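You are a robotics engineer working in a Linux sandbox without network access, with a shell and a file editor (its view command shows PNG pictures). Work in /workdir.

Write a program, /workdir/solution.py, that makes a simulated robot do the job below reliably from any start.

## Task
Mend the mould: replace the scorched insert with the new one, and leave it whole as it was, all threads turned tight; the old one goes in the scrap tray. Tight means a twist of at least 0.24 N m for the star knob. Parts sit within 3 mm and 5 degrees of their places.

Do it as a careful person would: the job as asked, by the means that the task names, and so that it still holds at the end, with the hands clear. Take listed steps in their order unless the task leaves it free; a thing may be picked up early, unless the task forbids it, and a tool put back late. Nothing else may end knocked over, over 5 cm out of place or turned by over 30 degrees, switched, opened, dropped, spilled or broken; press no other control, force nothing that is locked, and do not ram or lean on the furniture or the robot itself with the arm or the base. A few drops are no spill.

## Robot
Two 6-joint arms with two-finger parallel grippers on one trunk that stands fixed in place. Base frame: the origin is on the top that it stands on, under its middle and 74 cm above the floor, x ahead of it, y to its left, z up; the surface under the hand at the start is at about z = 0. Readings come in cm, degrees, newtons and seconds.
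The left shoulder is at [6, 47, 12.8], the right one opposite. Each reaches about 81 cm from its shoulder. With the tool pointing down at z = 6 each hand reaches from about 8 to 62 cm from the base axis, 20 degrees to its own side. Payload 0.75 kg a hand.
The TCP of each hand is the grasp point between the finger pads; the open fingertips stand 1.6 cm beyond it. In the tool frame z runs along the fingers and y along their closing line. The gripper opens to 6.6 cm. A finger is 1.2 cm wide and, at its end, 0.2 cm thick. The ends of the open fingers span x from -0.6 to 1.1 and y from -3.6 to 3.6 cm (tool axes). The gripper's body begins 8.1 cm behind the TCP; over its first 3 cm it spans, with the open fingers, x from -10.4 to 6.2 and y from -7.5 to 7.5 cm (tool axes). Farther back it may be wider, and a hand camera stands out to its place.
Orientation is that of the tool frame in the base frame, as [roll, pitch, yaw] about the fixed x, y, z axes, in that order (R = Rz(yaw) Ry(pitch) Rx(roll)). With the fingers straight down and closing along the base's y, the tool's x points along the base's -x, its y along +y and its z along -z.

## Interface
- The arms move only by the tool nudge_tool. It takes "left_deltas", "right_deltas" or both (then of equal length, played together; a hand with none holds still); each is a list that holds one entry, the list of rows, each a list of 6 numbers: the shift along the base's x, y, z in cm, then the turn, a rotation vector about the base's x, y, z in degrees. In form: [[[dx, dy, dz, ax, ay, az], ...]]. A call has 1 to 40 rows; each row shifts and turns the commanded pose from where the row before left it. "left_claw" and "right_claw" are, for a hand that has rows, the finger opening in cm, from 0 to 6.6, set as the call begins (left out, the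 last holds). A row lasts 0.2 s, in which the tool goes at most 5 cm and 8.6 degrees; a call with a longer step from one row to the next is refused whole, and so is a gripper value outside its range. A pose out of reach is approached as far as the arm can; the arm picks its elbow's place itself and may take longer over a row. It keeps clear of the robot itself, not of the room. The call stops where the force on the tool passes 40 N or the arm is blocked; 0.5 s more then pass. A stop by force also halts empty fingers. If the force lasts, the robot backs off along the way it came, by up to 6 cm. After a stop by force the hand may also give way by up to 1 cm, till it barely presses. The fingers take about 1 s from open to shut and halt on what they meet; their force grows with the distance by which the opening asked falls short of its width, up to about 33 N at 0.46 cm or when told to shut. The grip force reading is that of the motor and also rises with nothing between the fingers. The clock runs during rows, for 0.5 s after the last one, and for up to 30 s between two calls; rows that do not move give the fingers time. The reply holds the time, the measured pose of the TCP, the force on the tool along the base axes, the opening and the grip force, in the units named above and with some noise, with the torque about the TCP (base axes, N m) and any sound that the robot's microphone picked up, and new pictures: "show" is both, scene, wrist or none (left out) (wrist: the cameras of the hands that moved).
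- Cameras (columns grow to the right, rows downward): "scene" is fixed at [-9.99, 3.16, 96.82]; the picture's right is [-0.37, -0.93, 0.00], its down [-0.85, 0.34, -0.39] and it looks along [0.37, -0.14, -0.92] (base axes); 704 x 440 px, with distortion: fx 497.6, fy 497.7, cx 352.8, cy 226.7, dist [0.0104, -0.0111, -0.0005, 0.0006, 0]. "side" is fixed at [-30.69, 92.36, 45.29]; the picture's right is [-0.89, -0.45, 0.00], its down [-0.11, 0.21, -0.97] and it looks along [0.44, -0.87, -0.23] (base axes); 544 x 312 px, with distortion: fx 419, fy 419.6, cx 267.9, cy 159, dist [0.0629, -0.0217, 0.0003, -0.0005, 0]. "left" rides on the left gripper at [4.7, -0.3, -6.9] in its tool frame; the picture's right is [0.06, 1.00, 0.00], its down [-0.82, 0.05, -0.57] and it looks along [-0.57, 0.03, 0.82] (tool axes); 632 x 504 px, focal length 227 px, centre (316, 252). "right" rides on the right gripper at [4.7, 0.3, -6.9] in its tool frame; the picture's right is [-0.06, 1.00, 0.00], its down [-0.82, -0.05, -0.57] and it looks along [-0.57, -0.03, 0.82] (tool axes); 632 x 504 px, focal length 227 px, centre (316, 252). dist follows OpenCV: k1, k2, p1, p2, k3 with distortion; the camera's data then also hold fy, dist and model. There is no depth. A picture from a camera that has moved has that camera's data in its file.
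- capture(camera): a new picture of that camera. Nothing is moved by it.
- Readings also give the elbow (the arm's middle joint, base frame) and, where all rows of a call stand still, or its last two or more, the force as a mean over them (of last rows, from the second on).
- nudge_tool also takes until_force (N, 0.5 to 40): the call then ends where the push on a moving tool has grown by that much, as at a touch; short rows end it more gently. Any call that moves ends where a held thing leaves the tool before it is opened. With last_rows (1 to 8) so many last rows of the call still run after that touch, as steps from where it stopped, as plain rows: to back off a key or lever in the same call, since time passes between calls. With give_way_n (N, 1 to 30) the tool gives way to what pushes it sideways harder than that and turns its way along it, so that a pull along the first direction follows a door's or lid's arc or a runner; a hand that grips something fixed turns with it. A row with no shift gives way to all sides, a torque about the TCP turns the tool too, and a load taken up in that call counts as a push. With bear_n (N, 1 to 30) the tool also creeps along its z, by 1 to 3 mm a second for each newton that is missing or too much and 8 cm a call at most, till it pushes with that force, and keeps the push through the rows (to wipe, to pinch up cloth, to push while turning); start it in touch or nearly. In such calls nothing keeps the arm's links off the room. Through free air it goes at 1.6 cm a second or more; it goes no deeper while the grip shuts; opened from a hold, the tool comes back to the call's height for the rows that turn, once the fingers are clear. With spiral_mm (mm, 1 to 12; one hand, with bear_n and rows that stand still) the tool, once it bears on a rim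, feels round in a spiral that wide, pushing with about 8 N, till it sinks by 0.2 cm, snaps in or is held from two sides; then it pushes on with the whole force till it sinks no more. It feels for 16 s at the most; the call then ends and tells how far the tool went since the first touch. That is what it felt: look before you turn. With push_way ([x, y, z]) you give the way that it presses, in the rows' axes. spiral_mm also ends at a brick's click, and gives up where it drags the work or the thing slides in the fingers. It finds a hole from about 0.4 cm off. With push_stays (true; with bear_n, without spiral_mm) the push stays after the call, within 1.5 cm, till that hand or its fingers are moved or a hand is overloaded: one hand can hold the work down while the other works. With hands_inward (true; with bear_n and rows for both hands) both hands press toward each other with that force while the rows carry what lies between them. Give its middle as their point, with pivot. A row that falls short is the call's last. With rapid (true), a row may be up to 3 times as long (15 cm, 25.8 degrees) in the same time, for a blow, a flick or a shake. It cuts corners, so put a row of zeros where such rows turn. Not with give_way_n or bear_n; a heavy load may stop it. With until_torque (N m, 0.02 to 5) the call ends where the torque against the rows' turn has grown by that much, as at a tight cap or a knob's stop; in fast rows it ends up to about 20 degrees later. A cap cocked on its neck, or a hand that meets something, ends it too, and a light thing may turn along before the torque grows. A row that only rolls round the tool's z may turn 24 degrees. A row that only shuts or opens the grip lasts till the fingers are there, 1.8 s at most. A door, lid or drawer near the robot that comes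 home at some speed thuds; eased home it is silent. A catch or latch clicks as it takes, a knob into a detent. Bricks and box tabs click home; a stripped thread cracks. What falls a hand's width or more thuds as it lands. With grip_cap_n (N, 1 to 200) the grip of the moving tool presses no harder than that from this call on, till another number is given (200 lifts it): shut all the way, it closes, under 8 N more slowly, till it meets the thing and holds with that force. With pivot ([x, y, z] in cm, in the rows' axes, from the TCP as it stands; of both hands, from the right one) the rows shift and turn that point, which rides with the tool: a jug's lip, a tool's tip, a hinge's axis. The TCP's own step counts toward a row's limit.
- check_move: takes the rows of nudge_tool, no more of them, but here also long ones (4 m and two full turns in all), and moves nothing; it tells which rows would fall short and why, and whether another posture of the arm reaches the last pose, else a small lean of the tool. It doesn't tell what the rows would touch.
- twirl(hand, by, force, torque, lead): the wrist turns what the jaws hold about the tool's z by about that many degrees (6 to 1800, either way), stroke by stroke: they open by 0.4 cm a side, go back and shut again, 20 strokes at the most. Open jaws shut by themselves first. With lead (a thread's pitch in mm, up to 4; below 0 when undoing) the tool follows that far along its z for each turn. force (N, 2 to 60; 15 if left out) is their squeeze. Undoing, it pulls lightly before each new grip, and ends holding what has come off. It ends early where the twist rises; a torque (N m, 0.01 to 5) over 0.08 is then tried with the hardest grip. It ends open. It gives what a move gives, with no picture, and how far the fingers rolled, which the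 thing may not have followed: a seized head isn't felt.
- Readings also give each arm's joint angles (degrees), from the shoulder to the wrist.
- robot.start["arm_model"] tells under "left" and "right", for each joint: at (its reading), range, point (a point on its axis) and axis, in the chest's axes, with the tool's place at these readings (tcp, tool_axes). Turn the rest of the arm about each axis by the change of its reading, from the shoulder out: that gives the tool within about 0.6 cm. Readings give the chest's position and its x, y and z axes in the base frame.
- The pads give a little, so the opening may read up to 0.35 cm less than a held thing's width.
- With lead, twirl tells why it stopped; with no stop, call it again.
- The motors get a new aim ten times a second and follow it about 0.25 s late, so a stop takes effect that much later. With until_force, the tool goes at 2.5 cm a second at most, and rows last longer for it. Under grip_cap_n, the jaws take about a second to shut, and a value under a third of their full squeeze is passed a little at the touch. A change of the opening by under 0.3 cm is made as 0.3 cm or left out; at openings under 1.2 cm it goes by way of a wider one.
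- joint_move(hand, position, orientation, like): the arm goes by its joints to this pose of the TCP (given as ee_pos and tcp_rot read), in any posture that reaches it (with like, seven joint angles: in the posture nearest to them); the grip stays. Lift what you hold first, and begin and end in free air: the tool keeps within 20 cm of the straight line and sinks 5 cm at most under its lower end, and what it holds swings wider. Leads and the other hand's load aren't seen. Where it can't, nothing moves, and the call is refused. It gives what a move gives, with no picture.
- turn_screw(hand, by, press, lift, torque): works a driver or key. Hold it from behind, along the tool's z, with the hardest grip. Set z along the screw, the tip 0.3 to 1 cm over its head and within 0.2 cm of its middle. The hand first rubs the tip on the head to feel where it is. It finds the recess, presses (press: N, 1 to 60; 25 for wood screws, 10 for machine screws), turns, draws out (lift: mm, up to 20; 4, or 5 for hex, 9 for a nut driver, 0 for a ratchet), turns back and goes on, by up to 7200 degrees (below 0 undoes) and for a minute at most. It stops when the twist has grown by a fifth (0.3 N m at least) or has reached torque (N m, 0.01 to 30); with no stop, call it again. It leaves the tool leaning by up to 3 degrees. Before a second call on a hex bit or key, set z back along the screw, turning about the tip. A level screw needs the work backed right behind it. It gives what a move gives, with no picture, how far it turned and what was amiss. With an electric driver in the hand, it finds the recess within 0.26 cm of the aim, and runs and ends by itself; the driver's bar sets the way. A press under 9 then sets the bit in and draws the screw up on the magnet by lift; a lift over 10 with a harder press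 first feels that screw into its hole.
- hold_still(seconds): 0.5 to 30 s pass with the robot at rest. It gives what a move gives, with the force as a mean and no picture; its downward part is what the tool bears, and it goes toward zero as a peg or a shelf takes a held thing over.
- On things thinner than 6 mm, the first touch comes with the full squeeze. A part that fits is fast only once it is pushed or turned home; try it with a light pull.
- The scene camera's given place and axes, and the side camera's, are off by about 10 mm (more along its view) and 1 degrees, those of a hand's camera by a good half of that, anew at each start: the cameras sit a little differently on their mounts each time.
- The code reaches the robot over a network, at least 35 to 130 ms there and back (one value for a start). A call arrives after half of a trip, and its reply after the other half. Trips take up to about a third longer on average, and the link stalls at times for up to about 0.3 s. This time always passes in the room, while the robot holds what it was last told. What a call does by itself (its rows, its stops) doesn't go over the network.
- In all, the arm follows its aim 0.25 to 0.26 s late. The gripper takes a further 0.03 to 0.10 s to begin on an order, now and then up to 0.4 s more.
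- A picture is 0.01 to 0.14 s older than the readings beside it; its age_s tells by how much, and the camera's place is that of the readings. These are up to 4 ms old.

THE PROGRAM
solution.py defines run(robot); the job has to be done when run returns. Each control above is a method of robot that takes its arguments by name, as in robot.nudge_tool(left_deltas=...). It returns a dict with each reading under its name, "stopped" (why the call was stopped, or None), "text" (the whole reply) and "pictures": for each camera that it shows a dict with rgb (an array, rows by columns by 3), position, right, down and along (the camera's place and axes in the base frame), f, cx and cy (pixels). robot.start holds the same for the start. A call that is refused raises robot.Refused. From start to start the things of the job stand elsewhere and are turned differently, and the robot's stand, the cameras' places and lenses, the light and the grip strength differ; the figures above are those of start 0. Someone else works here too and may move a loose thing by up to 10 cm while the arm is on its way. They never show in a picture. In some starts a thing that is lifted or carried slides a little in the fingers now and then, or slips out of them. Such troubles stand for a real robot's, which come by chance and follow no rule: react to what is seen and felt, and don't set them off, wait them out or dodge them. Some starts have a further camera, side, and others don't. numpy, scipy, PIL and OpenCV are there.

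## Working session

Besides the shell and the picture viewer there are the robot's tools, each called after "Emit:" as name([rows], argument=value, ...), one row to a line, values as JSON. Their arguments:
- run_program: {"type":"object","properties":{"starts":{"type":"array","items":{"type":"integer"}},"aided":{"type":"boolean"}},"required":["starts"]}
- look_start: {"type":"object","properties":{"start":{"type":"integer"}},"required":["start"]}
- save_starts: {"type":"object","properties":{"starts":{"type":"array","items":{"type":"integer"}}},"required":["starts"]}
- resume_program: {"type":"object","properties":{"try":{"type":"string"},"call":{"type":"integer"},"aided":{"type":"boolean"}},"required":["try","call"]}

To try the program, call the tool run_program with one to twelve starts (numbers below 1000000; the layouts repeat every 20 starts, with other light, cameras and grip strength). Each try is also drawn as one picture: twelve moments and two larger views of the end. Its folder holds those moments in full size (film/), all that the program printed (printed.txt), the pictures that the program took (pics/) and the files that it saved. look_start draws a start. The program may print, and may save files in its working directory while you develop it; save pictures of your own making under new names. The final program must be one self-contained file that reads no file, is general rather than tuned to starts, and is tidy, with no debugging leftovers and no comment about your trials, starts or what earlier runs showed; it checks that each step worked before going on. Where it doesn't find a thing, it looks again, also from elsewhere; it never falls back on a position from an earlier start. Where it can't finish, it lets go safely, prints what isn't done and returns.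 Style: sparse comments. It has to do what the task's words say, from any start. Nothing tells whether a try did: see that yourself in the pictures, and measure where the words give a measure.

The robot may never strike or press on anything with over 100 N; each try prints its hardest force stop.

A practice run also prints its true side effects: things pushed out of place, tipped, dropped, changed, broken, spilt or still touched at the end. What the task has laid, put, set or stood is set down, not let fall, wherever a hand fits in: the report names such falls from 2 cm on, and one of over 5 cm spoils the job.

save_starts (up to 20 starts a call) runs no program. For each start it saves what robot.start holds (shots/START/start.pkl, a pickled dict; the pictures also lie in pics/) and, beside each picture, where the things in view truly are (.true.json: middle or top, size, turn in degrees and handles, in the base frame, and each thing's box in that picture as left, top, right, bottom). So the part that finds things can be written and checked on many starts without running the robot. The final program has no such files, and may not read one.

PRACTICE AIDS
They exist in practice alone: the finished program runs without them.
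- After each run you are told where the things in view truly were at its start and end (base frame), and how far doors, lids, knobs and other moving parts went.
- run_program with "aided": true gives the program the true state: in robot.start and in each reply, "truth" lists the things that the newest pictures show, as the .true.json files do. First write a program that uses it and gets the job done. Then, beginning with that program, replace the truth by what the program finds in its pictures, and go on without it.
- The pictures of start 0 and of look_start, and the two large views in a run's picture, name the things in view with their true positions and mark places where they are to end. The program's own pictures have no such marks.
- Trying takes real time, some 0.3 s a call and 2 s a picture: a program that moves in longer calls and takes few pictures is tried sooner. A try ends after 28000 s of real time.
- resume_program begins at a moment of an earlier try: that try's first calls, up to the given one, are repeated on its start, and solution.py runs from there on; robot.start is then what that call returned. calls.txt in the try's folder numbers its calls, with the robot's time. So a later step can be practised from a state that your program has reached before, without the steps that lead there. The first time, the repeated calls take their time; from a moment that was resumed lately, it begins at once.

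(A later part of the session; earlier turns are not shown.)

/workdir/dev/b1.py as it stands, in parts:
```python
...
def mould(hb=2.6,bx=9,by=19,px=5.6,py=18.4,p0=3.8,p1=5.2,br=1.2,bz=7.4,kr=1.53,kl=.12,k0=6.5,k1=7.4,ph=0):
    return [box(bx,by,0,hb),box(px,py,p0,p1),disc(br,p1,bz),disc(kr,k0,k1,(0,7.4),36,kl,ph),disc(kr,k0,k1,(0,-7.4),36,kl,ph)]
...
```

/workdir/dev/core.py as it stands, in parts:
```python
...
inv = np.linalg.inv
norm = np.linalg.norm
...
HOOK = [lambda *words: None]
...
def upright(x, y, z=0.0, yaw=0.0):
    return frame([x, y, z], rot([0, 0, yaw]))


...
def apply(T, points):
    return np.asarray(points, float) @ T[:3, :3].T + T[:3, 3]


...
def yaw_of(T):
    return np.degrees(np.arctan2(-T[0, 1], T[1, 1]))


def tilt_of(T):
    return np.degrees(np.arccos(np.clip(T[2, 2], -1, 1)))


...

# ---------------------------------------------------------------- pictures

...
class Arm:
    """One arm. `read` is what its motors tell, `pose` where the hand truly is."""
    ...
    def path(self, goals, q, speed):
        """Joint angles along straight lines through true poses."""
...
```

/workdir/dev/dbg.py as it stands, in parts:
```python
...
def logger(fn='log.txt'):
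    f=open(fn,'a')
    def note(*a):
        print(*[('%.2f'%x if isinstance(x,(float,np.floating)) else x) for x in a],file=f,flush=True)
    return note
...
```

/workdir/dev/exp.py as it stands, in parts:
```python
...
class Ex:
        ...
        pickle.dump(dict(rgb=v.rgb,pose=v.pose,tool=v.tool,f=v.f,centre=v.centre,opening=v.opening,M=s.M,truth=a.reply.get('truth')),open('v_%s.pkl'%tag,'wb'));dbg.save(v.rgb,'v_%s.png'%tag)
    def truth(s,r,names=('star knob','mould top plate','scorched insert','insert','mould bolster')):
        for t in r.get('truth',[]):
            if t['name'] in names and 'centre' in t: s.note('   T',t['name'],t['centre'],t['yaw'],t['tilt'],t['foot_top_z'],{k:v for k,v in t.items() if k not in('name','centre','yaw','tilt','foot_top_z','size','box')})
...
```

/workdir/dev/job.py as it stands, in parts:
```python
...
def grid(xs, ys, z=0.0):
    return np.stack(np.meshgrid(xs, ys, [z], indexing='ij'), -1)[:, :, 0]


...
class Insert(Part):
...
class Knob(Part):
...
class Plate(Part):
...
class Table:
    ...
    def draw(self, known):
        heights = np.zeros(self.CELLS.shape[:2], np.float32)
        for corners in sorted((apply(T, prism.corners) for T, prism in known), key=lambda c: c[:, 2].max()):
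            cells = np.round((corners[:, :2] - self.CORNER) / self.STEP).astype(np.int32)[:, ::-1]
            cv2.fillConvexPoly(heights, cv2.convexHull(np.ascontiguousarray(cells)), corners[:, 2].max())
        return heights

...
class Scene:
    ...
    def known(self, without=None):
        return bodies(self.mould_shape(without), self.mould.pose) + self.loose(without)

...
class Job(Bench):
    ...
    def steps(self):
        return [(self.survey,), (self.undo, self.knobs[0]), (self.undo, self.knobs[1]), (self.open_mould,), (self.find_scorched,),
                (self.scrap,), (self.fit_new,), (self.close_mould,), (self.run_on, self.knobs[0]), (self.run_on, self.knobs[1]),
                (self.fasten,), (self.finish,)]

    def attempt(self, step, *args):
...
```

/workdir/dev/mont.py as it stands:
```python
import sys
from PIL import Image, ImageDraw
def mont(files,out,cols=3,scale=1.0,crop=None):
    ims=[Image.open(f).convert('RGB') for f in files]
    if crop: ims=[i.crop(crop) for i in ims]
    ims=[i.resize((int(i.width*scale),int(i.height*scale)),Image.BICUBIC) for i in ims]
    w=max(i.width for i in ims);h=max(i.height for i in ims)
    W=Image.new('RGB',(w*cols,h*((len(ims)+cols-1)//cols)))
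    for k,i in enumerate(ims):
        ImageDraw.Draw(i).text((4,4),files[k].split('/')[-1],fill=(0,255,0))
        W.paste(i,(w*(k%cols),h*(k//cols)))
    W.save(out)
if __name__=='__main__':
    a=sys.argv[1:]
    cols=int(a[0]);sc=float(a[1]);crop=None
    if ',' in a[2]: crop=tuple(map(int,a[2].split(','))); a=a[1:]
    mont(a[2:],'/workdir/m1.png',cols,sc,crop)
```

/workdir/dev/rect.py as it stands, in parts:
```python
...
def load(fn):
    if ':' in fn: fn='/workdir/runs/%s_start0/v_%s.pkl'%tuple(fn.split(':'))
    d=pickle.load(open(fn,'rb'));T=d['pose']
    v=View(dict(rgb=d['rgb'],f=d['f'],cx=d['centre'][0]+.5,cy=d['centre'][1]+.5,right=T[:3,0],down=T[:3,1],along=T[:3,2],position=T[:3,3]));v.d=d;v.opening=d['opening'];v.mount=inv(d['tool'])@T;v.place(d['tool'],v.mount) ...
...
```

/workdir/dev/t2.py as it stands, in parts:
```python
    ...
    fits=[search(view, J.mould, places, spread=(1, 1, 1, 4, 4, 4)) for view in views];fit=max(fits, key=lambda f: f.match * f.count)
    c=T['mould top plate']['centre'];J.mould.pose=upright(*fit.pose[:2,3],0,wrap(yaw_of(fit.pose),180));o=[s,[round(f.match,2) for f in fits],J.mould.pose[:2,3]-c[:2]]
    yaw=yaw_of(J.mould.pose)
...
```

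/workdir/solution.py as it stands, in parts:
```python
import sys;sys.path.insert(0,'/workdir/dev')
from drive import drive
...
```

```bash
cd /workdir; sed -n 790,1070p dev/job.py
```

```text
        options = [(arm, self.spot_for(arm, self.plate, hold, self.mould.pose, [arm])) for arm in arms]
        options = [(arm, spot) for arm, spot in options if spot is not None]
        if not options:
            return arms[0], []
        arm, spot = min(options, key=lambda o: norm(gap(self.mould.pose, o[1])[:2]) + o[0].distance(self.mould.pose) / 2)
        return arm, bodies(PLATE[:1], spot)

    def wind(self, arm, to):
        """Roll the open hand until its last joint stands at this angle."""
        arm.roll(to - arm.q[5] * arm.side)

    def follow(self, arm, knob):
        """Centre the open fingers on a knob again, if they have drifted."""
        def goal():
            return hand_down(self.pose_of(knob)[:3, 3] + [0, 0, knob.grip], yaw_of(arm.pose))

        miss = gap(arm.pose, goal())
        if norm(miss[:2]) > 0.25 or abs(miss[2]) > 0.35:
            self.wind(arm, yaw_of(self.mould.pose) - arm.facing(arm.pose))
            self.track(arm)
            arm.settle(goal(), 0.09, 0.13)

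    def stroke(self, arm, knob, by, **options):
        """Grip a knob and turn it; False if it resisted."""
        self.follow(arm, knob)
        self.wind(arm, 150 * np.sign(by) - by)
        self.grip(arm, knob, knob.sides[0][1])
        done = arm.roll(by, **options)
        note('stroke', arm.name, by, arm.opening, arm.twist, arm.force, arm.pose[:3, 3] - self.pose_of(knob)[:3, 3])
        self.turned(knob, by)
        return done

    def turned(self, knob, by):
        knob.undone = max(knob.undone + by, 0)
        knob.seat = shifted(knob.home, [0, 0, min(knob.undone, THREAD) / 360 * PITCH])

    def unscrew(self, knob):
        """Turn a knob until a light pull lifts it off."""
        arm = self.arms_at(self.pose_of(knob))[0]
        self.close_in(arm, knob, 0)
        for k in range(16):
            self.stroke(arm, knob, 300 if k and knob.undone < THREAD else 180)
            if knob.undone > THREAD + 60:
                before = arm.pose
                if arm.feel(before[2, 3] + 0.7, firm=5.5):
                    knob.seat = shifted(knob.seat, arm.pose[:3, 3] - before[:3, 3])
                    self.take(arm, knob)
                    self.inspect(arm, arm.look())
                    return
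                arm.relax()
            arm.claw(4.4)
        raise Trouble('a star knob does not come off')

    def undo(self, knob):
        takers, keep_free = self.arms_at(self.mould.pose @ knob.home), self.room_for_plate()[1]
        if knob.seat is not None:
            self.unscrew(knob)
        if not self.stands_ready(knob, takers):
            self.set_aside(knob, takers, keep_free)

    def open_mould(self):
        takers = self.arms_at(self.mould.pose) if self.plate.seat is None else [self.room_for_plate()[0]]
        if not self.stands_ready(self.plate, takers):
            self.set_aside(self.plate, takers)

    def find_scorched(self):
        arm = min(self.arms, key=lambda arm: arm.distance(self.tray.pose) + arm.distance(self.mould.pose))
        face = np.array([[x, y, 2.4] for x in (-0.8, 0.8) for y in (-1.2, -0.4, 0.4, 1.2)])
        arm.claw(6.6)
        for x, y in ((0, 2), (-3, 6), (1, 4)):
            self.travel(arm, hand_down(self.mould.pose[:3, 3] + [x, y * arm.side, 13], yaw_of(self.mould.pose)))
            view = self.track(arm)
            tones = [view.tones(apply(self.pose_of(insert), face)) for insert in self.inserts]
            shine = np.median(np.array(tones) @ [0.5, 0, 1], axis=1)
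            note('shine', shine)
            if np.median(shine) - shine.min() > 0.4:
                self.old = self.inserts[shine.argmin()]
                self.old.name, self.old.colour, self.new.home = 'scorched insert', 'brown', self.old.home
                return
        raise Trouble('no insert looks scorched')

    def scrapped(self):
        if self.old.seat is not None or self.old.lost or self.holder(self.old):
            return False
        middle = apply(inv(self.tray.pose) @ self.old.pose, [0, 0, self.old.middle])
        return (abs(middle) < [4.9, 3.4, 2.3]).all()

    def scrap(self):
        if self.scrapped():
            return
        arm = self.fetch(self.old, self.arms_at(self.tray.pose))
        rest = self.old.resting(arm.hold) if tilt_of(arm.hold) > 160 else hand_down([0, 0, 3], 0) @ arm.hold
        rest = shifted(rest, [0, 0, TRAY_FLOOR - apply(rest, self.old.corners)[:, 2].min()])

        def goal(z, turn):
            return self.tray.pose @ upright(0, 0, z, turn) @ rest @ inv(arm.hold)

        def cost(turn):
            points = apply(goal(0, turn), HAND_BODY)
            room = min(self.table.clearance(self.table.heights(self.known()), points), trunk_clearance(points), 1.5)
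            return abs(wrap(yaw_of(goal(0, turn)) - yaw_of(arm.pose))) / 400 - room + 99 * (not arm.reaches(goal(0, turn)))

        for _ in range(4):
            turn = min((90, 270, 0, 180), key=lambda turn: cost(turn) + (turn % 180 == 0) / 3)
            self.travel(arm, goal(4.2, turn))
            if self.sight(arm, self.tray) < 1.5:
                break
        else:
            raise Trouble('the scrap tray does not stay in one place')
        self.inspect(arm, arm.look())
        arm.go(goal(4.2, turn), goal(1.2, turn))
        if self.sight(arm, self.tray) > 1.5 or not self.lower(arm, TRAY_FLOOR) and self.foot(arm) > 1.5:
            raise Trouble('the scorched insert does not get into the tray')
        self.release(arm)
        self.withdraw(arm)
        self.sight(arm, self.tray)
        self.sight(arm, self.old)
        if not self.scrapped():
            raise self.old.missing('is not in the tray')

    def hover(self, arm, heights, yaw):
        """Bring the held part over its home, looking again at each of these heights."""
        part = arm.held

        def goal(z):
            return self.mould.pose @ upright(*part.home[:2, 3], z, yaw) @ inv(arm.hold)

        for z in heights:
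            if z > STUD_TOP + 1:
                self.travel(arm, goal(z))
                arm.sync()
            else:
                arm.settle(goal(z), 0.15, 0.2, 1.5)
            self.track(arm)
            if not part.square(arm.hold):
                raise Trouble(f'the {part.name} has slid in the fingers')
        arm.settle(goal(heights[-1]), 0.05, 0.15)

    def fit_new(self):
        if self.new.seat is not None:
            return
        arm = self.fetch(self.new, self.arms_at(self.mould.pose @ self.new.home))
        yaw = -90 * arm.side + 180 * round(yaw_of(arm.hold) / 180)
        self.hover(arm, (7.5, 4.5, 3.0), yaw)
        for k in range(4):
            if self.lower(arm, POCKET_FLOOR):
                break
            if k and self.foot(arm) < POCKET_RIM + 0.3:
                arm.seek()
                note('spiral', self.foot(arm))
                if self.foot(arm) < POCKET_FLOOR + 0.35:
                    break
            self.raise_to(arm, 3.0)
            self.hover(arm, (3.0,), yaw)
        else:
            raise Trouble('the new insert does not go into its pocket')
        self.release(arm, self.new.home)
        arm.claw(6.6)
        self.check_home(arm, self.new)

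    def raise_to(self, arm, height):
        arm.feel(arm.pose[2, 3] - self.foot(arm) + max(height, self.foot(arm) + 0.2), firm=8)

    def close_mould(self):
        if self.plate.seat is not None:
            return
        arm = self.fetch(self.plate, self.arms_at(self.mould.pose))
        self.hover(arm, (7.6, 6.5), 0)
        for _ in range(4):
            if self.lower(arm, PLATE_SEAT):
                break
            height = 5.3 if self.foot(arm) < 5.6 else 6.5
            self.raise_to(arm, height)
            self.hover(arm, (height,), 0)
        if self.foot(arm) > 5.6:
            raise Trouble('the top plate does not go over its studs')
        self.release(arm, self.plate.home)
        arm.go(shifted(arm.pose, [0, 0, 3]), claw=6.6)
        self.check_home(arm, self.plate)

    def run_on(self, knob):
        """Start a knob on its stud and turn it down to half a turn short of the plate."""
        if knob.seat is not None:
            if knob.undone < 360:
                return
            self.unscrew(knob)
        stud = self.mould.pose @ knob.home
        arm = self.fetch(knob, self.arms_at(stud))
        for _ in range(3):
            self.hover(arm, (7.6, 6.6), arm.facing(stud) + 40 + yaw_of(hand_down([0, 0, 0], 0) @ arm.hold))
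            self.lower(arm, STUD_TOP, step=0.12)
            arm.roll(-180, until_torque=0.25)
            note('started', arm.name, arm.opening, arm.twist, arm.force, self.foot(arm))
            if not arm.feel(arm.pose[2, 3] + 0.5, firm=5.5):
                break
        else:
            raise Trouble('a star knob does not catch on its thread')
        arm.let_go()
        knob.undone, knob.phase = THREAD, None
        self.turned(knob, -180)
        arm.relax()
        arm.claw(4.4)
        while knob.undone > 180:
            if not self.stroke(arm, knob, -300, until_torque=0.25):
                raise knob.missing('runs stiffly')
            arm.claw(4.4)

    def tighten(self, knob, torque, back=0):
        """Turn a knob in small steps until it resists with this torque; how far it went."""
        arm = self.arms_at(self.pose_of(knob))[0]
        if norm(arm.pose[:3, 3] - self.pose_of(knob)[:3, 3] - [0, 0, knob.grip]) > 1:
            self.close_in(arm, knob, 0)
        total = 0
        out = []
        for _ in range(6):
            self.follow(arm, knob)
            # Gripped anew as it was let go, the knob isn't wrenched by the closing fingers.
            self.wind(arm, 4 + (150 if knob.phase is None else wrap(knob.phase - 60, 180) + 60))
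            arm.roll(-4)
            friction = -arm.twist
            self.grip(arm, knob, knob.sides[0][1])
            while arm.q[5] * arm.side > -160 and -arm.twist < friction + torque:
                step = 10 if -arm.twist < friction + 0.07 and torque < 0.2 else 4
                arm.roll(-step)
                total += step
                out.append(round(float(-arm.twist), 2))
            tight = -arm.twist >= friction + torque
            arm.roll(back * tight - arm.twist * 15)
            knob.phase = arm.q[5] * arm.side
            arm.claw(4.4)
            if tight:
                note('tighten', arm.name, total, friction, arm.gripped, out)
                self.turned(knob, -THREAD)
                return total
        raise Trouble('a star knob does not come tight')

    def fasten(self):
        """Draw both knobs down in turn, so that the plate stays flat."""
        first, second = self.knobs
        if any(knob.seat is None or knob.undone > 360 for knob in self.knobs):
            for knob in self.knobs:
                self.run_on(knob)
        if second.phase is None:
            self.tighten(second, 0.15, back=60)
            self.tighten(first, 0.15)
        self.tighten(second, 0.4)
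        for k, knob in enumerate([first, second] * 3):
            if self.tighten(knob, 0.4) <= 24 and k:
                return
        raise Trouble('the star knobs do not stay tight')

    def finish(self):
        arm = next((arm for arm in self.arms if not arm.parked), self.arms_at(self.mould.pose)[0])
        self.withdraw(arm)
        if arm not in self.arms_at(self.mould.pose):
            arm = self.arms_at(self.mould.pose)[0]
        self.travel(arm, hand_down(self.mould.pose[:3, 3] + [0, 0, 12], yaw_of(self.mould.pose)))
        for part in self.knobs + [self.plate]:
            self.check_home(arm, part)
        self.park(arm)

    def steps(self):
        return [(self.survey,), (self.undo, self.knobs[0]), (self.undo, self.knobs[1]), (self.open_mould,), (self.find_scorched,),
                (self.scrap,), (self.fit_new,), (self.close_mould,), (self.run_on, self.knobs[0]), (self.run_on, self.knobs[1]),
                (self.fasten,), (self.finish,)]

    def attempt(self, step, *args):
        for k in range(7):
            try:
                if k:
                    self.recover()
                return step(*args)
            except Trouble as trouble:
                note('trouble', trouble)
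                last = trouble
        raise last
```

```bash
cd /workdir; cat > dev/drive.py <<'EOF'
import sys;sys.path.insert(0,'/workdir/dev')
import core,job,dbg,pickle,time,os,traceback,copy
from core import *
class Count:
    def __init__(s,robot,n=0): s.r=robot;s.n=n;s.start=robot.start;s.Refused=robot.Refused;s.last=robot.start
    def __getattr__(s,k):
        if k.startswith('__'): raise AttributeError(k)
        f=getattr(s.r,k)
        def g(**kw):
            s.n+=1;r=f(**kw);s.last=r;return r
        return g
    def __getstate__(s): return {'n':s.n}
NAMES={'top plate':'mould top plate'}
def pack(v):
    return dict(jpg=cv2.imencode('.png',v.rgb)[1],pose=v.pose,tool=v.tool,f=v.f,centre=v.centre,opening=v.opening,bare=v.arm.bare,arm=v.arm.name,truth=getattr(v,'truth',None))
def hook(robot,J):
    log=dbg.logger();ll=open('learn.txt','a');os.makedirs('v',exist_ok=True)
    look=core.Arm.look
    def look2(a):
        v=look(a);v.truth=a.reply.get('truth');return v
    core.Arm.look=look2
    def note(*a):
        if a[0]=='learn': print(a[1],*np.round(np.hstack(a[2:]),3),file=ll,flush=True)
        elif a[0]=='PIC':
            v,items,blocks,tag=a[1:];items=[i for i in items if i[1] is not None]
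            cv2.imwrite('v/%04d_%s.jpg'%(robot.n,tag),dbg.draw(core,v,items,2,blocks)[...,::-1],[1,80])
            A=v.arm;pickle.dump(dict(pack(v),M=J.mould.pose,hold=A.hold if A.held else None,fits=[i[1] for i in items]),open('v/%04d_%s.pkl'%(robot.n,tag),'wb'))
        elif a[0]=='VIEWS':
            views,part,centre,pose=a[1:];tag='patches' if pose is None else 'examine'
            if pose is not None: cv2.imwrite('v/%04d_%s.jpg'%(robot.n,tag),dbg.grid([dbg.draw(core,v,[(part.shape,pose)],2,J.known(part)) for v in views],3)[...,::-1],[1,80])
            pickle.dump(dict(views=[pack(v) for v in views],J=strip(J),part=J.parts.index(part),centre=centre,pose=pose),open('v/%04d_%s.pkl'%(robot.n,tag),'wb'))
        elif a[0]=='TRUTH':
            A,th,T=a[1:];tr=A.reply.get('truth') or []
            b=[t for t in tr if t['name']=='mould bolster']
            if b: J.true_mould=upright(*b[0]['centre'][:2],0,b[0]['yaw']+90)
            c=[t for t in tr if (t['name']==NAMES.get(th.name,th.name) or 'insert' in t['name'] and 'insert' in th.name) and 'centre' in t]
            if c and hasattr(J,'true_mould'):
                h={'top plate':1.85,'star knob':1.15,'scrap tray':1.4}.get(th.name,1.2);p=apply(J.true_mould@inv(J.mould.pose)@T,[0,0,h]);t=min(c,key=lambda t:norm(t['centre']-p))
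                log('      true-fit',t['centre']-p,'true',t['centre'],'yaw',t['yaw'],'tilt',t['tilt'],'fit tilt',tilt_of(T),'mould',J.true_mould[:2,3],yaw_of(J.true_mould))
        else: log('%4d %5.0f'%(robot.n,robot.last['time']),*a)
    core.HOOK[0]=note;return note
def strip(J):
    for a in J.arms: a.reply={k:v for k,v in a.reply.items() if k!='pictures'}
    return J
def dump(J,tag): pickle.dump(strip(J),open('%s%d_%d.pkl'%(tag,J.step,J.arms[0].robot.n),'wb'))
def drive(robot,load=None,stop=99):
    again=False
    if load:
        J=pickle.load(open(load,'rb'));R=J.arms[0].robot;R.__init__(robot,R.n);again='/rc' in load
    else: R=Count(robot);J=job.Job(R);J.step=0
    note=hook(R,J);t0=time.time()
    recover=job.Job.recover
    def recover2(J): dump(J,'rc');return recover(J)
    job.Job.recover=recover2
    try:
        if again: J.recover()
        while J.step<min(stop,len(J.steps())):
            f,*args=J.steps()[J.step];note('=====',J.step,f.__name__,'real',time.time()-t0)
            dump(J,'ck')
            J.attempt(f,*args);J.step+=1
        note('DONE',time.time()-t0)
    except Exception: note('FAILED',traceback.format_exc());dump(J,'tr')
EOF
cd dev; python3 -c "
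import job,drive,pickle
s=pickle.load(open('../shots/0/start.pkl','rb'))
class R: start=s; Refused=Exception
J=job.Job(R()); print(J.steps()[:2]); print(len(job.Insert.attitudes),len(job.Knob.attitudes),len(job.Plate.attitudes))
"; cat ../solution.py
```

```text
[(<bound method Job.survey of <job.Job object at 0x7fb977b616a0>>,), (<bound method Job.undo of <job.Job object at 0x7fb977b616a0>>, <job.Knob object at 0x7fb977b62120>)]
480 242 1265
import sys;sys.path.insert(0,'/workdir/dev')
from drive import drive
def run(robot): drive(robot)
```

Emit:
run_program(starts=[73,74,75,76], aided=true)

```text
start 73: the program ran to its end; ended at 959 s after 607 calls; force stops 0; side effects: none; picture: runs/021_start73/film.png
truly, at the start (base frame, cm): insert middle [39.0, -9.6, 1.2], turned -77.0 degrees; mould top plate middle [31.0, -1.0, 5.6], turned -90.0 degrees; star knob middle [31.0, 6.4, 6.3], turned -90.0 degrees; star knob middle [31.0, -8.4, 6.3], turned -90.0 degrees; scrap tray top [28.5, -21.6, 0.4], turned -86.0 degrees; mould bolster middle [31.0, -1.0, 3.1], turned -90.0 degrees; scrap tray middle [28.5, -21.6, 1.4], turned -86.0 degrees; leaflet middle [59.9, 7.2, 13.3], turned -84.0 degrees
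truly, at the end (base frame, cm): insert middle [31.1, -2.5, 2.6], turned -90.0 degrees; mould top plate middle [31.1, -1.1, 5.6], turned -90.0 degrees; star knob middle [31.1, 6.3, 6.4], turned 11.0 degrees; star knob middle [31.0, -8.5, 6.3], turned 51.0 degrees; scorched insert middle [28.3, -21.5, 1.6], turned -177.0 degrees; scrap tray top [28.5, -21.6, 0.4], turned -86.0 degrees; scrap tray middle [28.5, -21.6, 1.4], turned -86.0 degrees; mould bolster middle [31.1, -1.1, 3.1], turned -90.0 degrees

start 74: the program ran to its end; ended at 990 s after 631 calls; force stops 0; side effects: none; picture: runs/021_start74/film.png
truly, at the start (base frame, cm): insert middle [11.2, -15.5, 1.2], turned 102.0 degrees; mould top plate middle [26.0, -6.0, 5.6], turned -90.0 degrees; star knob middle [26.0, 1.4, 6.3], turned -90.0 degrees; star knob middle [26.0, -13.4, 6.3], turned -90.0 degrees; scrap tray top [18.8, -27.4, 0.4], turned -108.0 degrees; stock box middle [61.5, 44.6, 7.5], turned -92.0 degrees; stock box middle [61.5, 45.0, 2.5], turned -85.0 degrees; scrap tray middle [18.8, -27.4, 1.4], turned -108.0 degrees; mould bolster middle [26.0, -6.0, 3.1], turned -90.0 degrees
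truly, at the end (base frame, cm): insert middle [26.2, -7.3, 2.6], turned 91.0 degrees; mould top plate middle [26.2, -5.9, 5.6], turned -89.0 degrees; star knob middle [26.1, 1.5, 6.3], turned -11.0 degrees; star knob middle [26.3, -13.3, 6.3], turned 93.0 degrees; scorched insert middle [18.8, -27.2, 1.6], turned -18.0 degrees; scrap tray top [18.8, -27.4, 0.4], turned -108.0 degrees; scrap tray middle [18.8, -27.4, 1.4], turned -108.0 degrees; mould bolster middle [26.2, -5.9, 3.1], turned -89.0 degrees

start 75: the program ran to its end; ended at 1847 s after 861 calls; force stops 0; side effects: none; picture: runs/021_start75/film.png
truly, at the start (base frame, cm): insert middle [15.7, 12.8, 1.2], turned -31.0 degrees; mould top plate middle [26.0, 4.0, 5.6], turned -90.0 degrees; star knob middle [26.0, 11.4, 6.3], turned -90.0 degrees; star knob middle [26.0, -3.4, 6.3], turned -90.0 degrees; scrap tray top [35.4, -19.6, 0.4], turned -59.0 degrees; leaflet middle [46.9, 14.9, 13.3], turned -104.0 degrees; scrap tray middle [35.4, -19.6, 1.4], turned -59.0 degrees; mould bolster middle [26.0, 4.0, 3.1], turned -90.0 degrees; stock jar middle [61.8, -39.0, 5.5], turned 130.0 degrees
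truly, at the end (base frame, cm): insert middle [25.9, 2.6, 2.6], turned -89.0 degrees; mould top plate middle [25.9, 4.0, 5.6], turned -90.0 degrees; star knob middle [25.9, 11.4, 6.4], turned -3.0 degrees; star knob middle [25.8, -3.4, 6.3], turned 18.0 degrees; scorched insert middle [35.4, -20.0, 1.6], turned -149.0 degrees; scrap tray top [35.4, -19.6, 0.4], turned -59.0 degrees; scrap tray middle [35.4, -19.6, 1.4], turned -59.0 degrees; mould bolster middle [25.9, 4.0, 3.1], turned -90.0 degrees; leaflet middle [46.9, 14.9, 13.3], turned -104.0 degrees; stock jar middle [61.8, -39.0, 5.5], turned 130.0 degrees

start 76: the program ran to its end; ended at 1005 s after 597 calls; force stops 0; side effects: none; picture: runs/021_start76/film.png
truly, at the start (base frame, cm): insert middle [26.0, 8.2, 2.6], turned -90.0 degrees; insert middle [26.0, 5.4, 2.6], turned -90.0 degrees; insert middle [35.6, 4.5, 1.2], turned -1.0 degrees; insert middle [26.0, -0.2, 2.6], turned -90.0 degrees; mould top plate middle [26.0, 4.0, 5.6], turned -90.0 degrees; star knob middle [26.0, 11.4, 6.3], turned -90.0 degrees; star knob middle [26.0, -3.4, 6.3], turned -90.0 degrees; scorched insert middle [26.0, 2.6, 2.6], turned -90.0 degrees; scrap tray top [12.8, -1.3, 0.4], turned -86.0 degrees; mould bolster middle [26.0, 4.0, 3.1], turned -90.0 degrees; leaflet middle [53.1, 9.9, 13.3], turned -97.0 degrees; scrap tray middle [12.8, -1.3, 1.4], turned -86.0 degrees
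truly, at the end (base frame, cm): insert middle [25.9, 8.4, 2.6], turned -89.0 degrees; insert middle [25.9, 5.6, 2.6], turned -89.0 degrees; insert middle [25.9, 2.8, 2.6], turned -89.0 degrees; insert middle [26.0, -0.1, 2.6], turned -89.0 degrees; mould top plate middle [25.9, 4.2, 5.6], turned -89.0 degrees; star knob middle [25.8, 11.6, 6.4], turned 10.0 degrees; star knob middle [26.0, -3.2, 6.3], turned 25.0 degrees; scorched insert middle [13.1, -1.3, 1.6], turned -178.0 degrees; scrap tray top [12.8, -1.3, 0.4], turned -86.0 degrees; mould bolster middle [25.9, 4.2, 3.1], turned -89.0 degrees; scrap tray middle [12.8, -1.3, 1.4], turned -86.0 degrees; leaflet middle [53.1, 9.9, 13.3], turned -97.0 degrees
```

```bash
cd /workdir; python3 dev/rep.py 021; grep -h "=====" runs/021_start73/log.txt; grep -h tighten runs/021_*/log.txt
```

```text
== 021_start73  607   959 DONE 1078.72
 604   952 measure star knob [-0.04  0.03 -0.   -0.44 -0.32  0.05] 0.28 29 [0.28 0.07]
 605   953 measure star knob [-0.04 -0.   -0.05 -0.27 -0.4   0.01] 0.29 34 [0.29 0.12]
== 021_start74  631   990 DONE 1125.04
 175   332 inspect right top plate [ 0.03 -0.    3.69] [-0.1  -0.13 -0.16] 0.55 280
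 336   536 inspect left star knob [-0.24 -0.02  2.39] [-0.24 -0.69  8.63] 0.64 72
 336   536 trouble the star knob has slid in the fingers
 359   563 inspect left star knob [ 0.05 -0.    2.31] [-0.19  0.39  0.07] 0.55 80
 610   919 measure star knob [-0.04 -0.04  0.05  0.41 -0.76  0.  ] 0.30 34 [0.3  0.18]
 611   921 measure star knob [-0.04  0.01  0.09  0.02  0.09  0.04] 0.32 34 [0.32 0.12]
 612   922 measure top plate [ 0.07  0.07  0.3   0.38 -2.37  0.27] 0.48 245 [0.48 0.47]
 612   922 trouble the top plate is not home
 619   930 find top plate 0.47 328
 628   984 measure star knob [-0.05  0.02 -0.06 -0.46 -0.83  0.03] 0.34 28 [0.34 0.16]
 629   985 measure star knob [-0.02 -0.01  0.02  0.18  0.15 -0.01] 0.26 31 [0.26 0.21]
== 021_start75 core.Trouble: the top plate was not found
 257   454 lower new insert 2.45 1.40
 267   465 lower new insert 2.47 1.40
 269   485 spiral 1.20
 274   491 measure new insert [-0.01 -0.1  -0.24  0.18  0.39  0.69] 0.39 116 [0.39 0.28]
 281   504 sight right top plate False 0.00 0
 281   504 trouble the top plate is not where it was
 286   511 find top plate 0.55 270
 320   600 lower top plate 4.95 3.80
 623  1030 measure star knob [-0.06 -0.01 -0.09  0.24 -1.17  0.01] 0.30 27 [0.3  0.13]
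 624  1031 measure star knob [ 0.01 -0.01 -0.08  0.44 -0.01 -0.12] 0.28 29 [0.28 0.18]
 625  1032 measure top plate [ 0.1  -0.04  0.3  -0.42 -2.94 -0.06] 0.42 241 [0.42 0.41]
 625  1032 trouble the top plate is not home
 633  1045 find top plate 0.23 307
 641  1099 find top plate 0.27 275
 643  1104 find top plate 0.30 241
 645  1108 find top plate 0.19 219
 648  1118 find top plate 0.28 278
 650  1123 find top plate 0.47 144
 652  1126 find top plate 0.24 220
 655  1136 find top plate 0.26 278
 657  1142 find top plate 0.23 200
 659  1148 find top plate 0.16 278
 662  1157 find top plate 0.21 306
 664  1161 find top plate 0.43 73
 666  1165 find top plate 0.24 306
 666  1165 trouble the top plate was not found
 672  1176 find top plate 0.22 308
 680  1232 find top plate 0.27 275
 682  1238 find top plate 0.34 243
 684  1244 find top plate 0.26 158
 687  1253 find top plate 0.26 278
 689  1258 find top plate 0.44 164
 691  1262 find top plate 0.24 233
 694  1271 find top plate 0.24 278
 696  1277 find top plate 0.17 308
 698  1282 find top plate 0.16 278
 701  1290 find top plate 0.21 306
 703  1294 find top plate 0.47 85
 705  1298 find top plate 0.22 307
 705  1298 trouble the top plate was not found
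 711  1310 find top plate 0.22 316
 719  1364 find top plate 0.27 275
 721  1369 find top plate 0.32 247
 723  1375 find top plate 0.25 166
 726  1384 find top plate 0.28 279
 728  1388 find top plate 0.53 118
 730  1392 find top plate 0.24 217
 733  1401 find top plate 0.24 278
 735  1407 find top plate 0.30 92
 737  1412 find top plate 0.16 278
 740  1420 find top plate 0.22 306
 742  1424 find top plate 0.49 88
 744  1428 find top plate 0.26 147
 744  1428 trouble the top plate was not found
 750  1440 find top plate 0.23 314
 758  1496 find top plate 0.27 275
 760  1500 find top plate 0.34 246
 762  1507 find top plate 0.19 243
 765  1518 find top plate 0.27 278
 767  1522 find top plate 0.45 156
 769  1526 find top plate 0.23 237
 772  1536 find top plate 0.25 278
 774  1542 find top plate 0.29 84
 776  1549 find top plate 0.16 278
 779  1557 find top plate 0.23 306
 781  1562 find top plate 0.46 85
 783  1565 find top plate 0.26 145
 783  1565 trouble the top plate was not found
 789  1578 find top plate 0.22 312
 797  1632 find top plate 0.27 275
 799  1637 find top plate 0.34 243
 801  1643 find top plate 0.22 182
 804  1652 find top plate 0.27 278
 806  1657 find top plate 0.44 152
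 808  1660 find top plate 0.23 226
 811  1670 find top plate 0.24 278
 813  1676 find top plate 0.17 178
 815  1684 find top plate 0.15 278
 818  1692 find top plate 0.23 305
 820  1696 find top plate 0.45 82
 822  1701 find top plate 0.25 143
 822  1701 trouble the top plate was not found
 828  1713 find top plate 0.22 314
 836  1768 find top plate 0.26 275
 838  1775 find top plate 0.35 241
 840  1781 find top plate 0.26 170
 843  1791 find top plate 0.28 278
 845  1795 find top plate 0.30 140
 847  1801 find top plate 0.24 233
 850  1810 find top plate 0.25 278
 852  1818 find top plate 0.31 79
 854  1825 find top plate 0.21 245
 857  1834 find top plate 0.23 305
 859  1841 find top plate 0.23 151
 861  1847 find top plate 0.21 143
 861  1847 trouble the top plate was not found
== 021_start76  597  1005 DONE 1146.04
 215   406 inspect right scorched insert [ 0.07 -0.07  3.22] [-0.1   1.11  0.4 ] 0.36 133
 222   415 inspect right scorched insert [ 0.02 -0.06  3.35] [-0.33 -0.23  0.48] 0.28 133
 222   415 lower scorched insert 1.19 0.40
 575   927 measure star knob [-0.   -0.    0.    0.1  -0.07  0.01] 0.29 28 [0.29 0.12]
 576   928 measure star knob [-0.05 -0.01  0.03  0.2  -0.55  0.01] 0.27 32 [0.27 0.2 ]
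 577   930 measure top plate [ 0.09  0.08  0.46  0.28 -3.09  0.09] 0.52 240 [0.52 0.5 ]
 577   930 trouble the top plate is not home
 585   944 find top plate 0.52 310
 594   999 measure star knob [-0.08  0.02 -0.05 -0.25 -1.32  0.12] 0.28 33 [0.28 0.18]
 595  1000 measure star knob [-0.02 -0.02 -0.02  0.18 -0.16  0.09] 0.28 34 [0.28 0.21]
   0     0 ===== 0 survey real 0.00
  34    91 ===== 1 undo real 126.23
  90   196 ===== 2 undo real 244.18
 158   316 ===== 3 open_mould real 370.74
 188   361 ===== 4 find_scorched real 416.29
 191   366 ===== 5 scrap real 420.04
 229   416 ===== 6 fit_new real 469.74
 267   466 ===== 7 close_mould real 518.86
 303   514 ===== 8 run_on real 567.29
 367   624 ===== 9 run_on real 683.20
 435   739 ===== 10 fasten real 804.55
 599   943 ===== 11 finish real 1064.36
 480   788 tighten right 270 0.02 3.05 [0.05, 0.07, 0.05, 0.05, 0.11, 0.03, 0.08, 0.07, 0.09, 0.05, 0.04, 0.08, 0.06, 0.08, 0.05, 0.04, 0.03, 0.08, 0.08, 0.08, 0.08, 0.08, 0.07, 0.09, 0.09, 0.14, 0.1, 0.13, 0.09, 0.13, 0.13, 0.13, 0.21]
 536   853 tighten left 196 -0.01 2.97 [0.08, 0.03, 0.02, 0.05, 0.09, 0.08, 0.04, 0.09, 0.06, 0.09, 0.09, 0.06, 0.08, 0.1, 0.1, 0.05, 0.07, 0.06, 0.08, 0.1, 0.1, 0.08, 0.11, 0.11, 0.07, 0.08, 0.1, 0.03, 0.03, 0.08, 0.08, 0.06, 0.07, 0.1, 0.12, 0.12, 0.18]
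 564   890 tighten right 56 0.01 2.97 [0.2, 0.24, 0.24, 0.22, 0.25, 0.3, 0.29, 0.34, 0.32, 0.31, 0.34, 0.4, 0.37, 0.45]
 580   914 tighten left 4 0.01 2.97 [0.55]
 599   943 tighten right 16 0.05 2.97 [0.33, 0.41, 0.42, 0.51]
 494   776 tighten right 214 -0.02 2.98 [0.03, 0.12, 0.04, 0.03, 0.02, 0.07, 0.03, 0.07, 0.1, -0.0, 0.07, 0.07, 0.07, -0.01, 0.06, 0.04, 0.03, 0.09, 0.05, -0.02, 0.05, 0.02, 0.09, 0.09, 0.07, 0.08, 0.05, 0.06, 0.08, 0.09, 0.05, 0.06, 0.04, 0.15]
 531   818 tighten left 204 0.04 3.14 [0.06, 0.05, 0.1, 0.05, 0.08, 0.03, 0.1, 0.1, 0.1, 0.12, 0.07, 0.08, 0.06, 0.07, 0.08, 0.05, 0.06, 0.07, 0.08, 0.11, 0.24]
 564   856 tighten right 60 0.01 2.98 [0.14, 0.16, 0.17, 0.13, 0.22, 0.19, 0.26, 0.26, 0.28, 0.29, 0.33, 0.33, 0.37, 0.39, 0.43]
 585   883 tighten left 16 -0.00 3.14 [0.22, 0.12, 0.33, 0.6]
 605   910 tighten right 24 0.05 2.98 [0.34, 0.36, 0.34, 0.4, 0.43, 0.49]
 507   881 tighten right 258 -0.00 3.05 [0.03, 0.04, 0.04, 0.04, 0.03, 0.06, 0.03, 0.07, 0.08, 0.02, 0.08, 0.11, 0.04, 0.06, 0.05, 0.03, 0.03, 0.08, 0.04, 0.06, 0.06, 0.05, 0.07, 0.1, 0.1, 0.05, 0.08, 0.08, 0.04, 0.09, 0.06, 0.08, 0.22]
 545   925 tighten left 198 0.02 3.19 [0.02, 0.05, 0.04, 0.02, 0.07, 0.08, 0.04, 0.12, 0.01, 0.03, 0.05, 0.05, 0.06, 0.06, 0.03, 0.07, 0.06, 0.1, 0.13, 0.13, 0.13, 0.13, 0.13, 0.24]
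 577   964 tighten right 64 0.01 2.97 [0.21, 0.21, 0.23, 0.22, 0.21, 0.24, 0.27, 0.26, 0.28, 0.35, 0.28, 0.37, 0.36, 0.4, 0.4, 0.42]
 597   992 tighten left 16 -0.03 3.16 [0.21, 0.17, 0.31, 0.44]
 618  1021 tighten right 16 0.04 2.97 [0.38, 0.43, 0.43, 0.49]
 466   782 tighten right 252 -0.02 2.97 [0.06, 0.05, 0.09, 0.06, 0.09, 0.02, 0.09, 0.07, 0.07, 0.08, 0.07, 0.08, 0.04, 0.08, 0.05, 0.1, 0.06, 0.1, 0.08, 0.05, 0.04, 0.06, 0.04, 0.08, 0.09, 0.08, 0.08, 0.05, 0.04, 0.03, 0.05, 0.08, 0.07, 0.07, 0.06, 0.04, 0.12, 0.04, 0.1, 0.09, 0.09, 0.19]
 506   829 tighten left 190 0.01 3.11 [0.04, 0.05, 0.13, 0.04, 0.09, 0.11, 0.01, 0.09, -0.0, 0.13, 0.07, 0.05, 0.03, 0.07, 0.08, 0.06, 0.07, 0.04, 0.08, 0.06, 0.11, 0.08, 0.06, 0.14, 0.19]
 536   867 tighten right 64 -0.02 2.97 [0.11, 0.14, 0.13, 0.14, 0.2, 0.16, 0.22, 0.21, 0.28, 0.24, 0.27, 0.33, 0.32, 0.24, 0.36, 0.44]
 553   891 tighten left 12 0.02 3.08 [0.1, 0.36, 0.49]
 570   918 tighten right 12 -0.01 2.97 [0.3, 0.37, 0.41]
```

```bash
cd /workdir; ls runs/021_start75/v | tail -150 | head -40 | tr '\n' ' '; python3 dev/mont.py 2 0.75 runs/021_start75/v/0623_measure.jpg runs/021_start75/v/0625_measure.jpg runs/021_start75/v/0281_sight.jpg runs/021_start76/v/0222_inspect.jpg
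```

```text
0769_locate.jpg 0769_locate.pkl 0772_find.jpg 0772_find.pkl 0772_locate.jpg 0772_locate.pkl 0774_find.jpg 0774_find.pkl 0774_locate.jpg 0774_locate.pkl 0776_find.jpg 0776_find.pkl 0776_locate.jpg 0776_locate.pkl 0779_find.jpg 0779_find.pkl 0779_locate.jpg 0779_locate.pkl 0781_find.jpg 0781_find.pkl 0781_locate.jpg 0781_locate.pkl 0783_find.jpg 0783_find.pkl 0783_locate.jpg 0783_locate.pkl 0787_locate.jpg 0787_locate.pkl 0789_find.jpg 0789_find.pkl 0789_locate.jpg 0789_locate.pkl 0791_locate.jpg 0791_locate.pkl 0793_locate.jpg 0793_locate.pkl 0795_examine.jpg 0795_examine.pkl 0795_locate.jpg 0795_locate.pkl 
```

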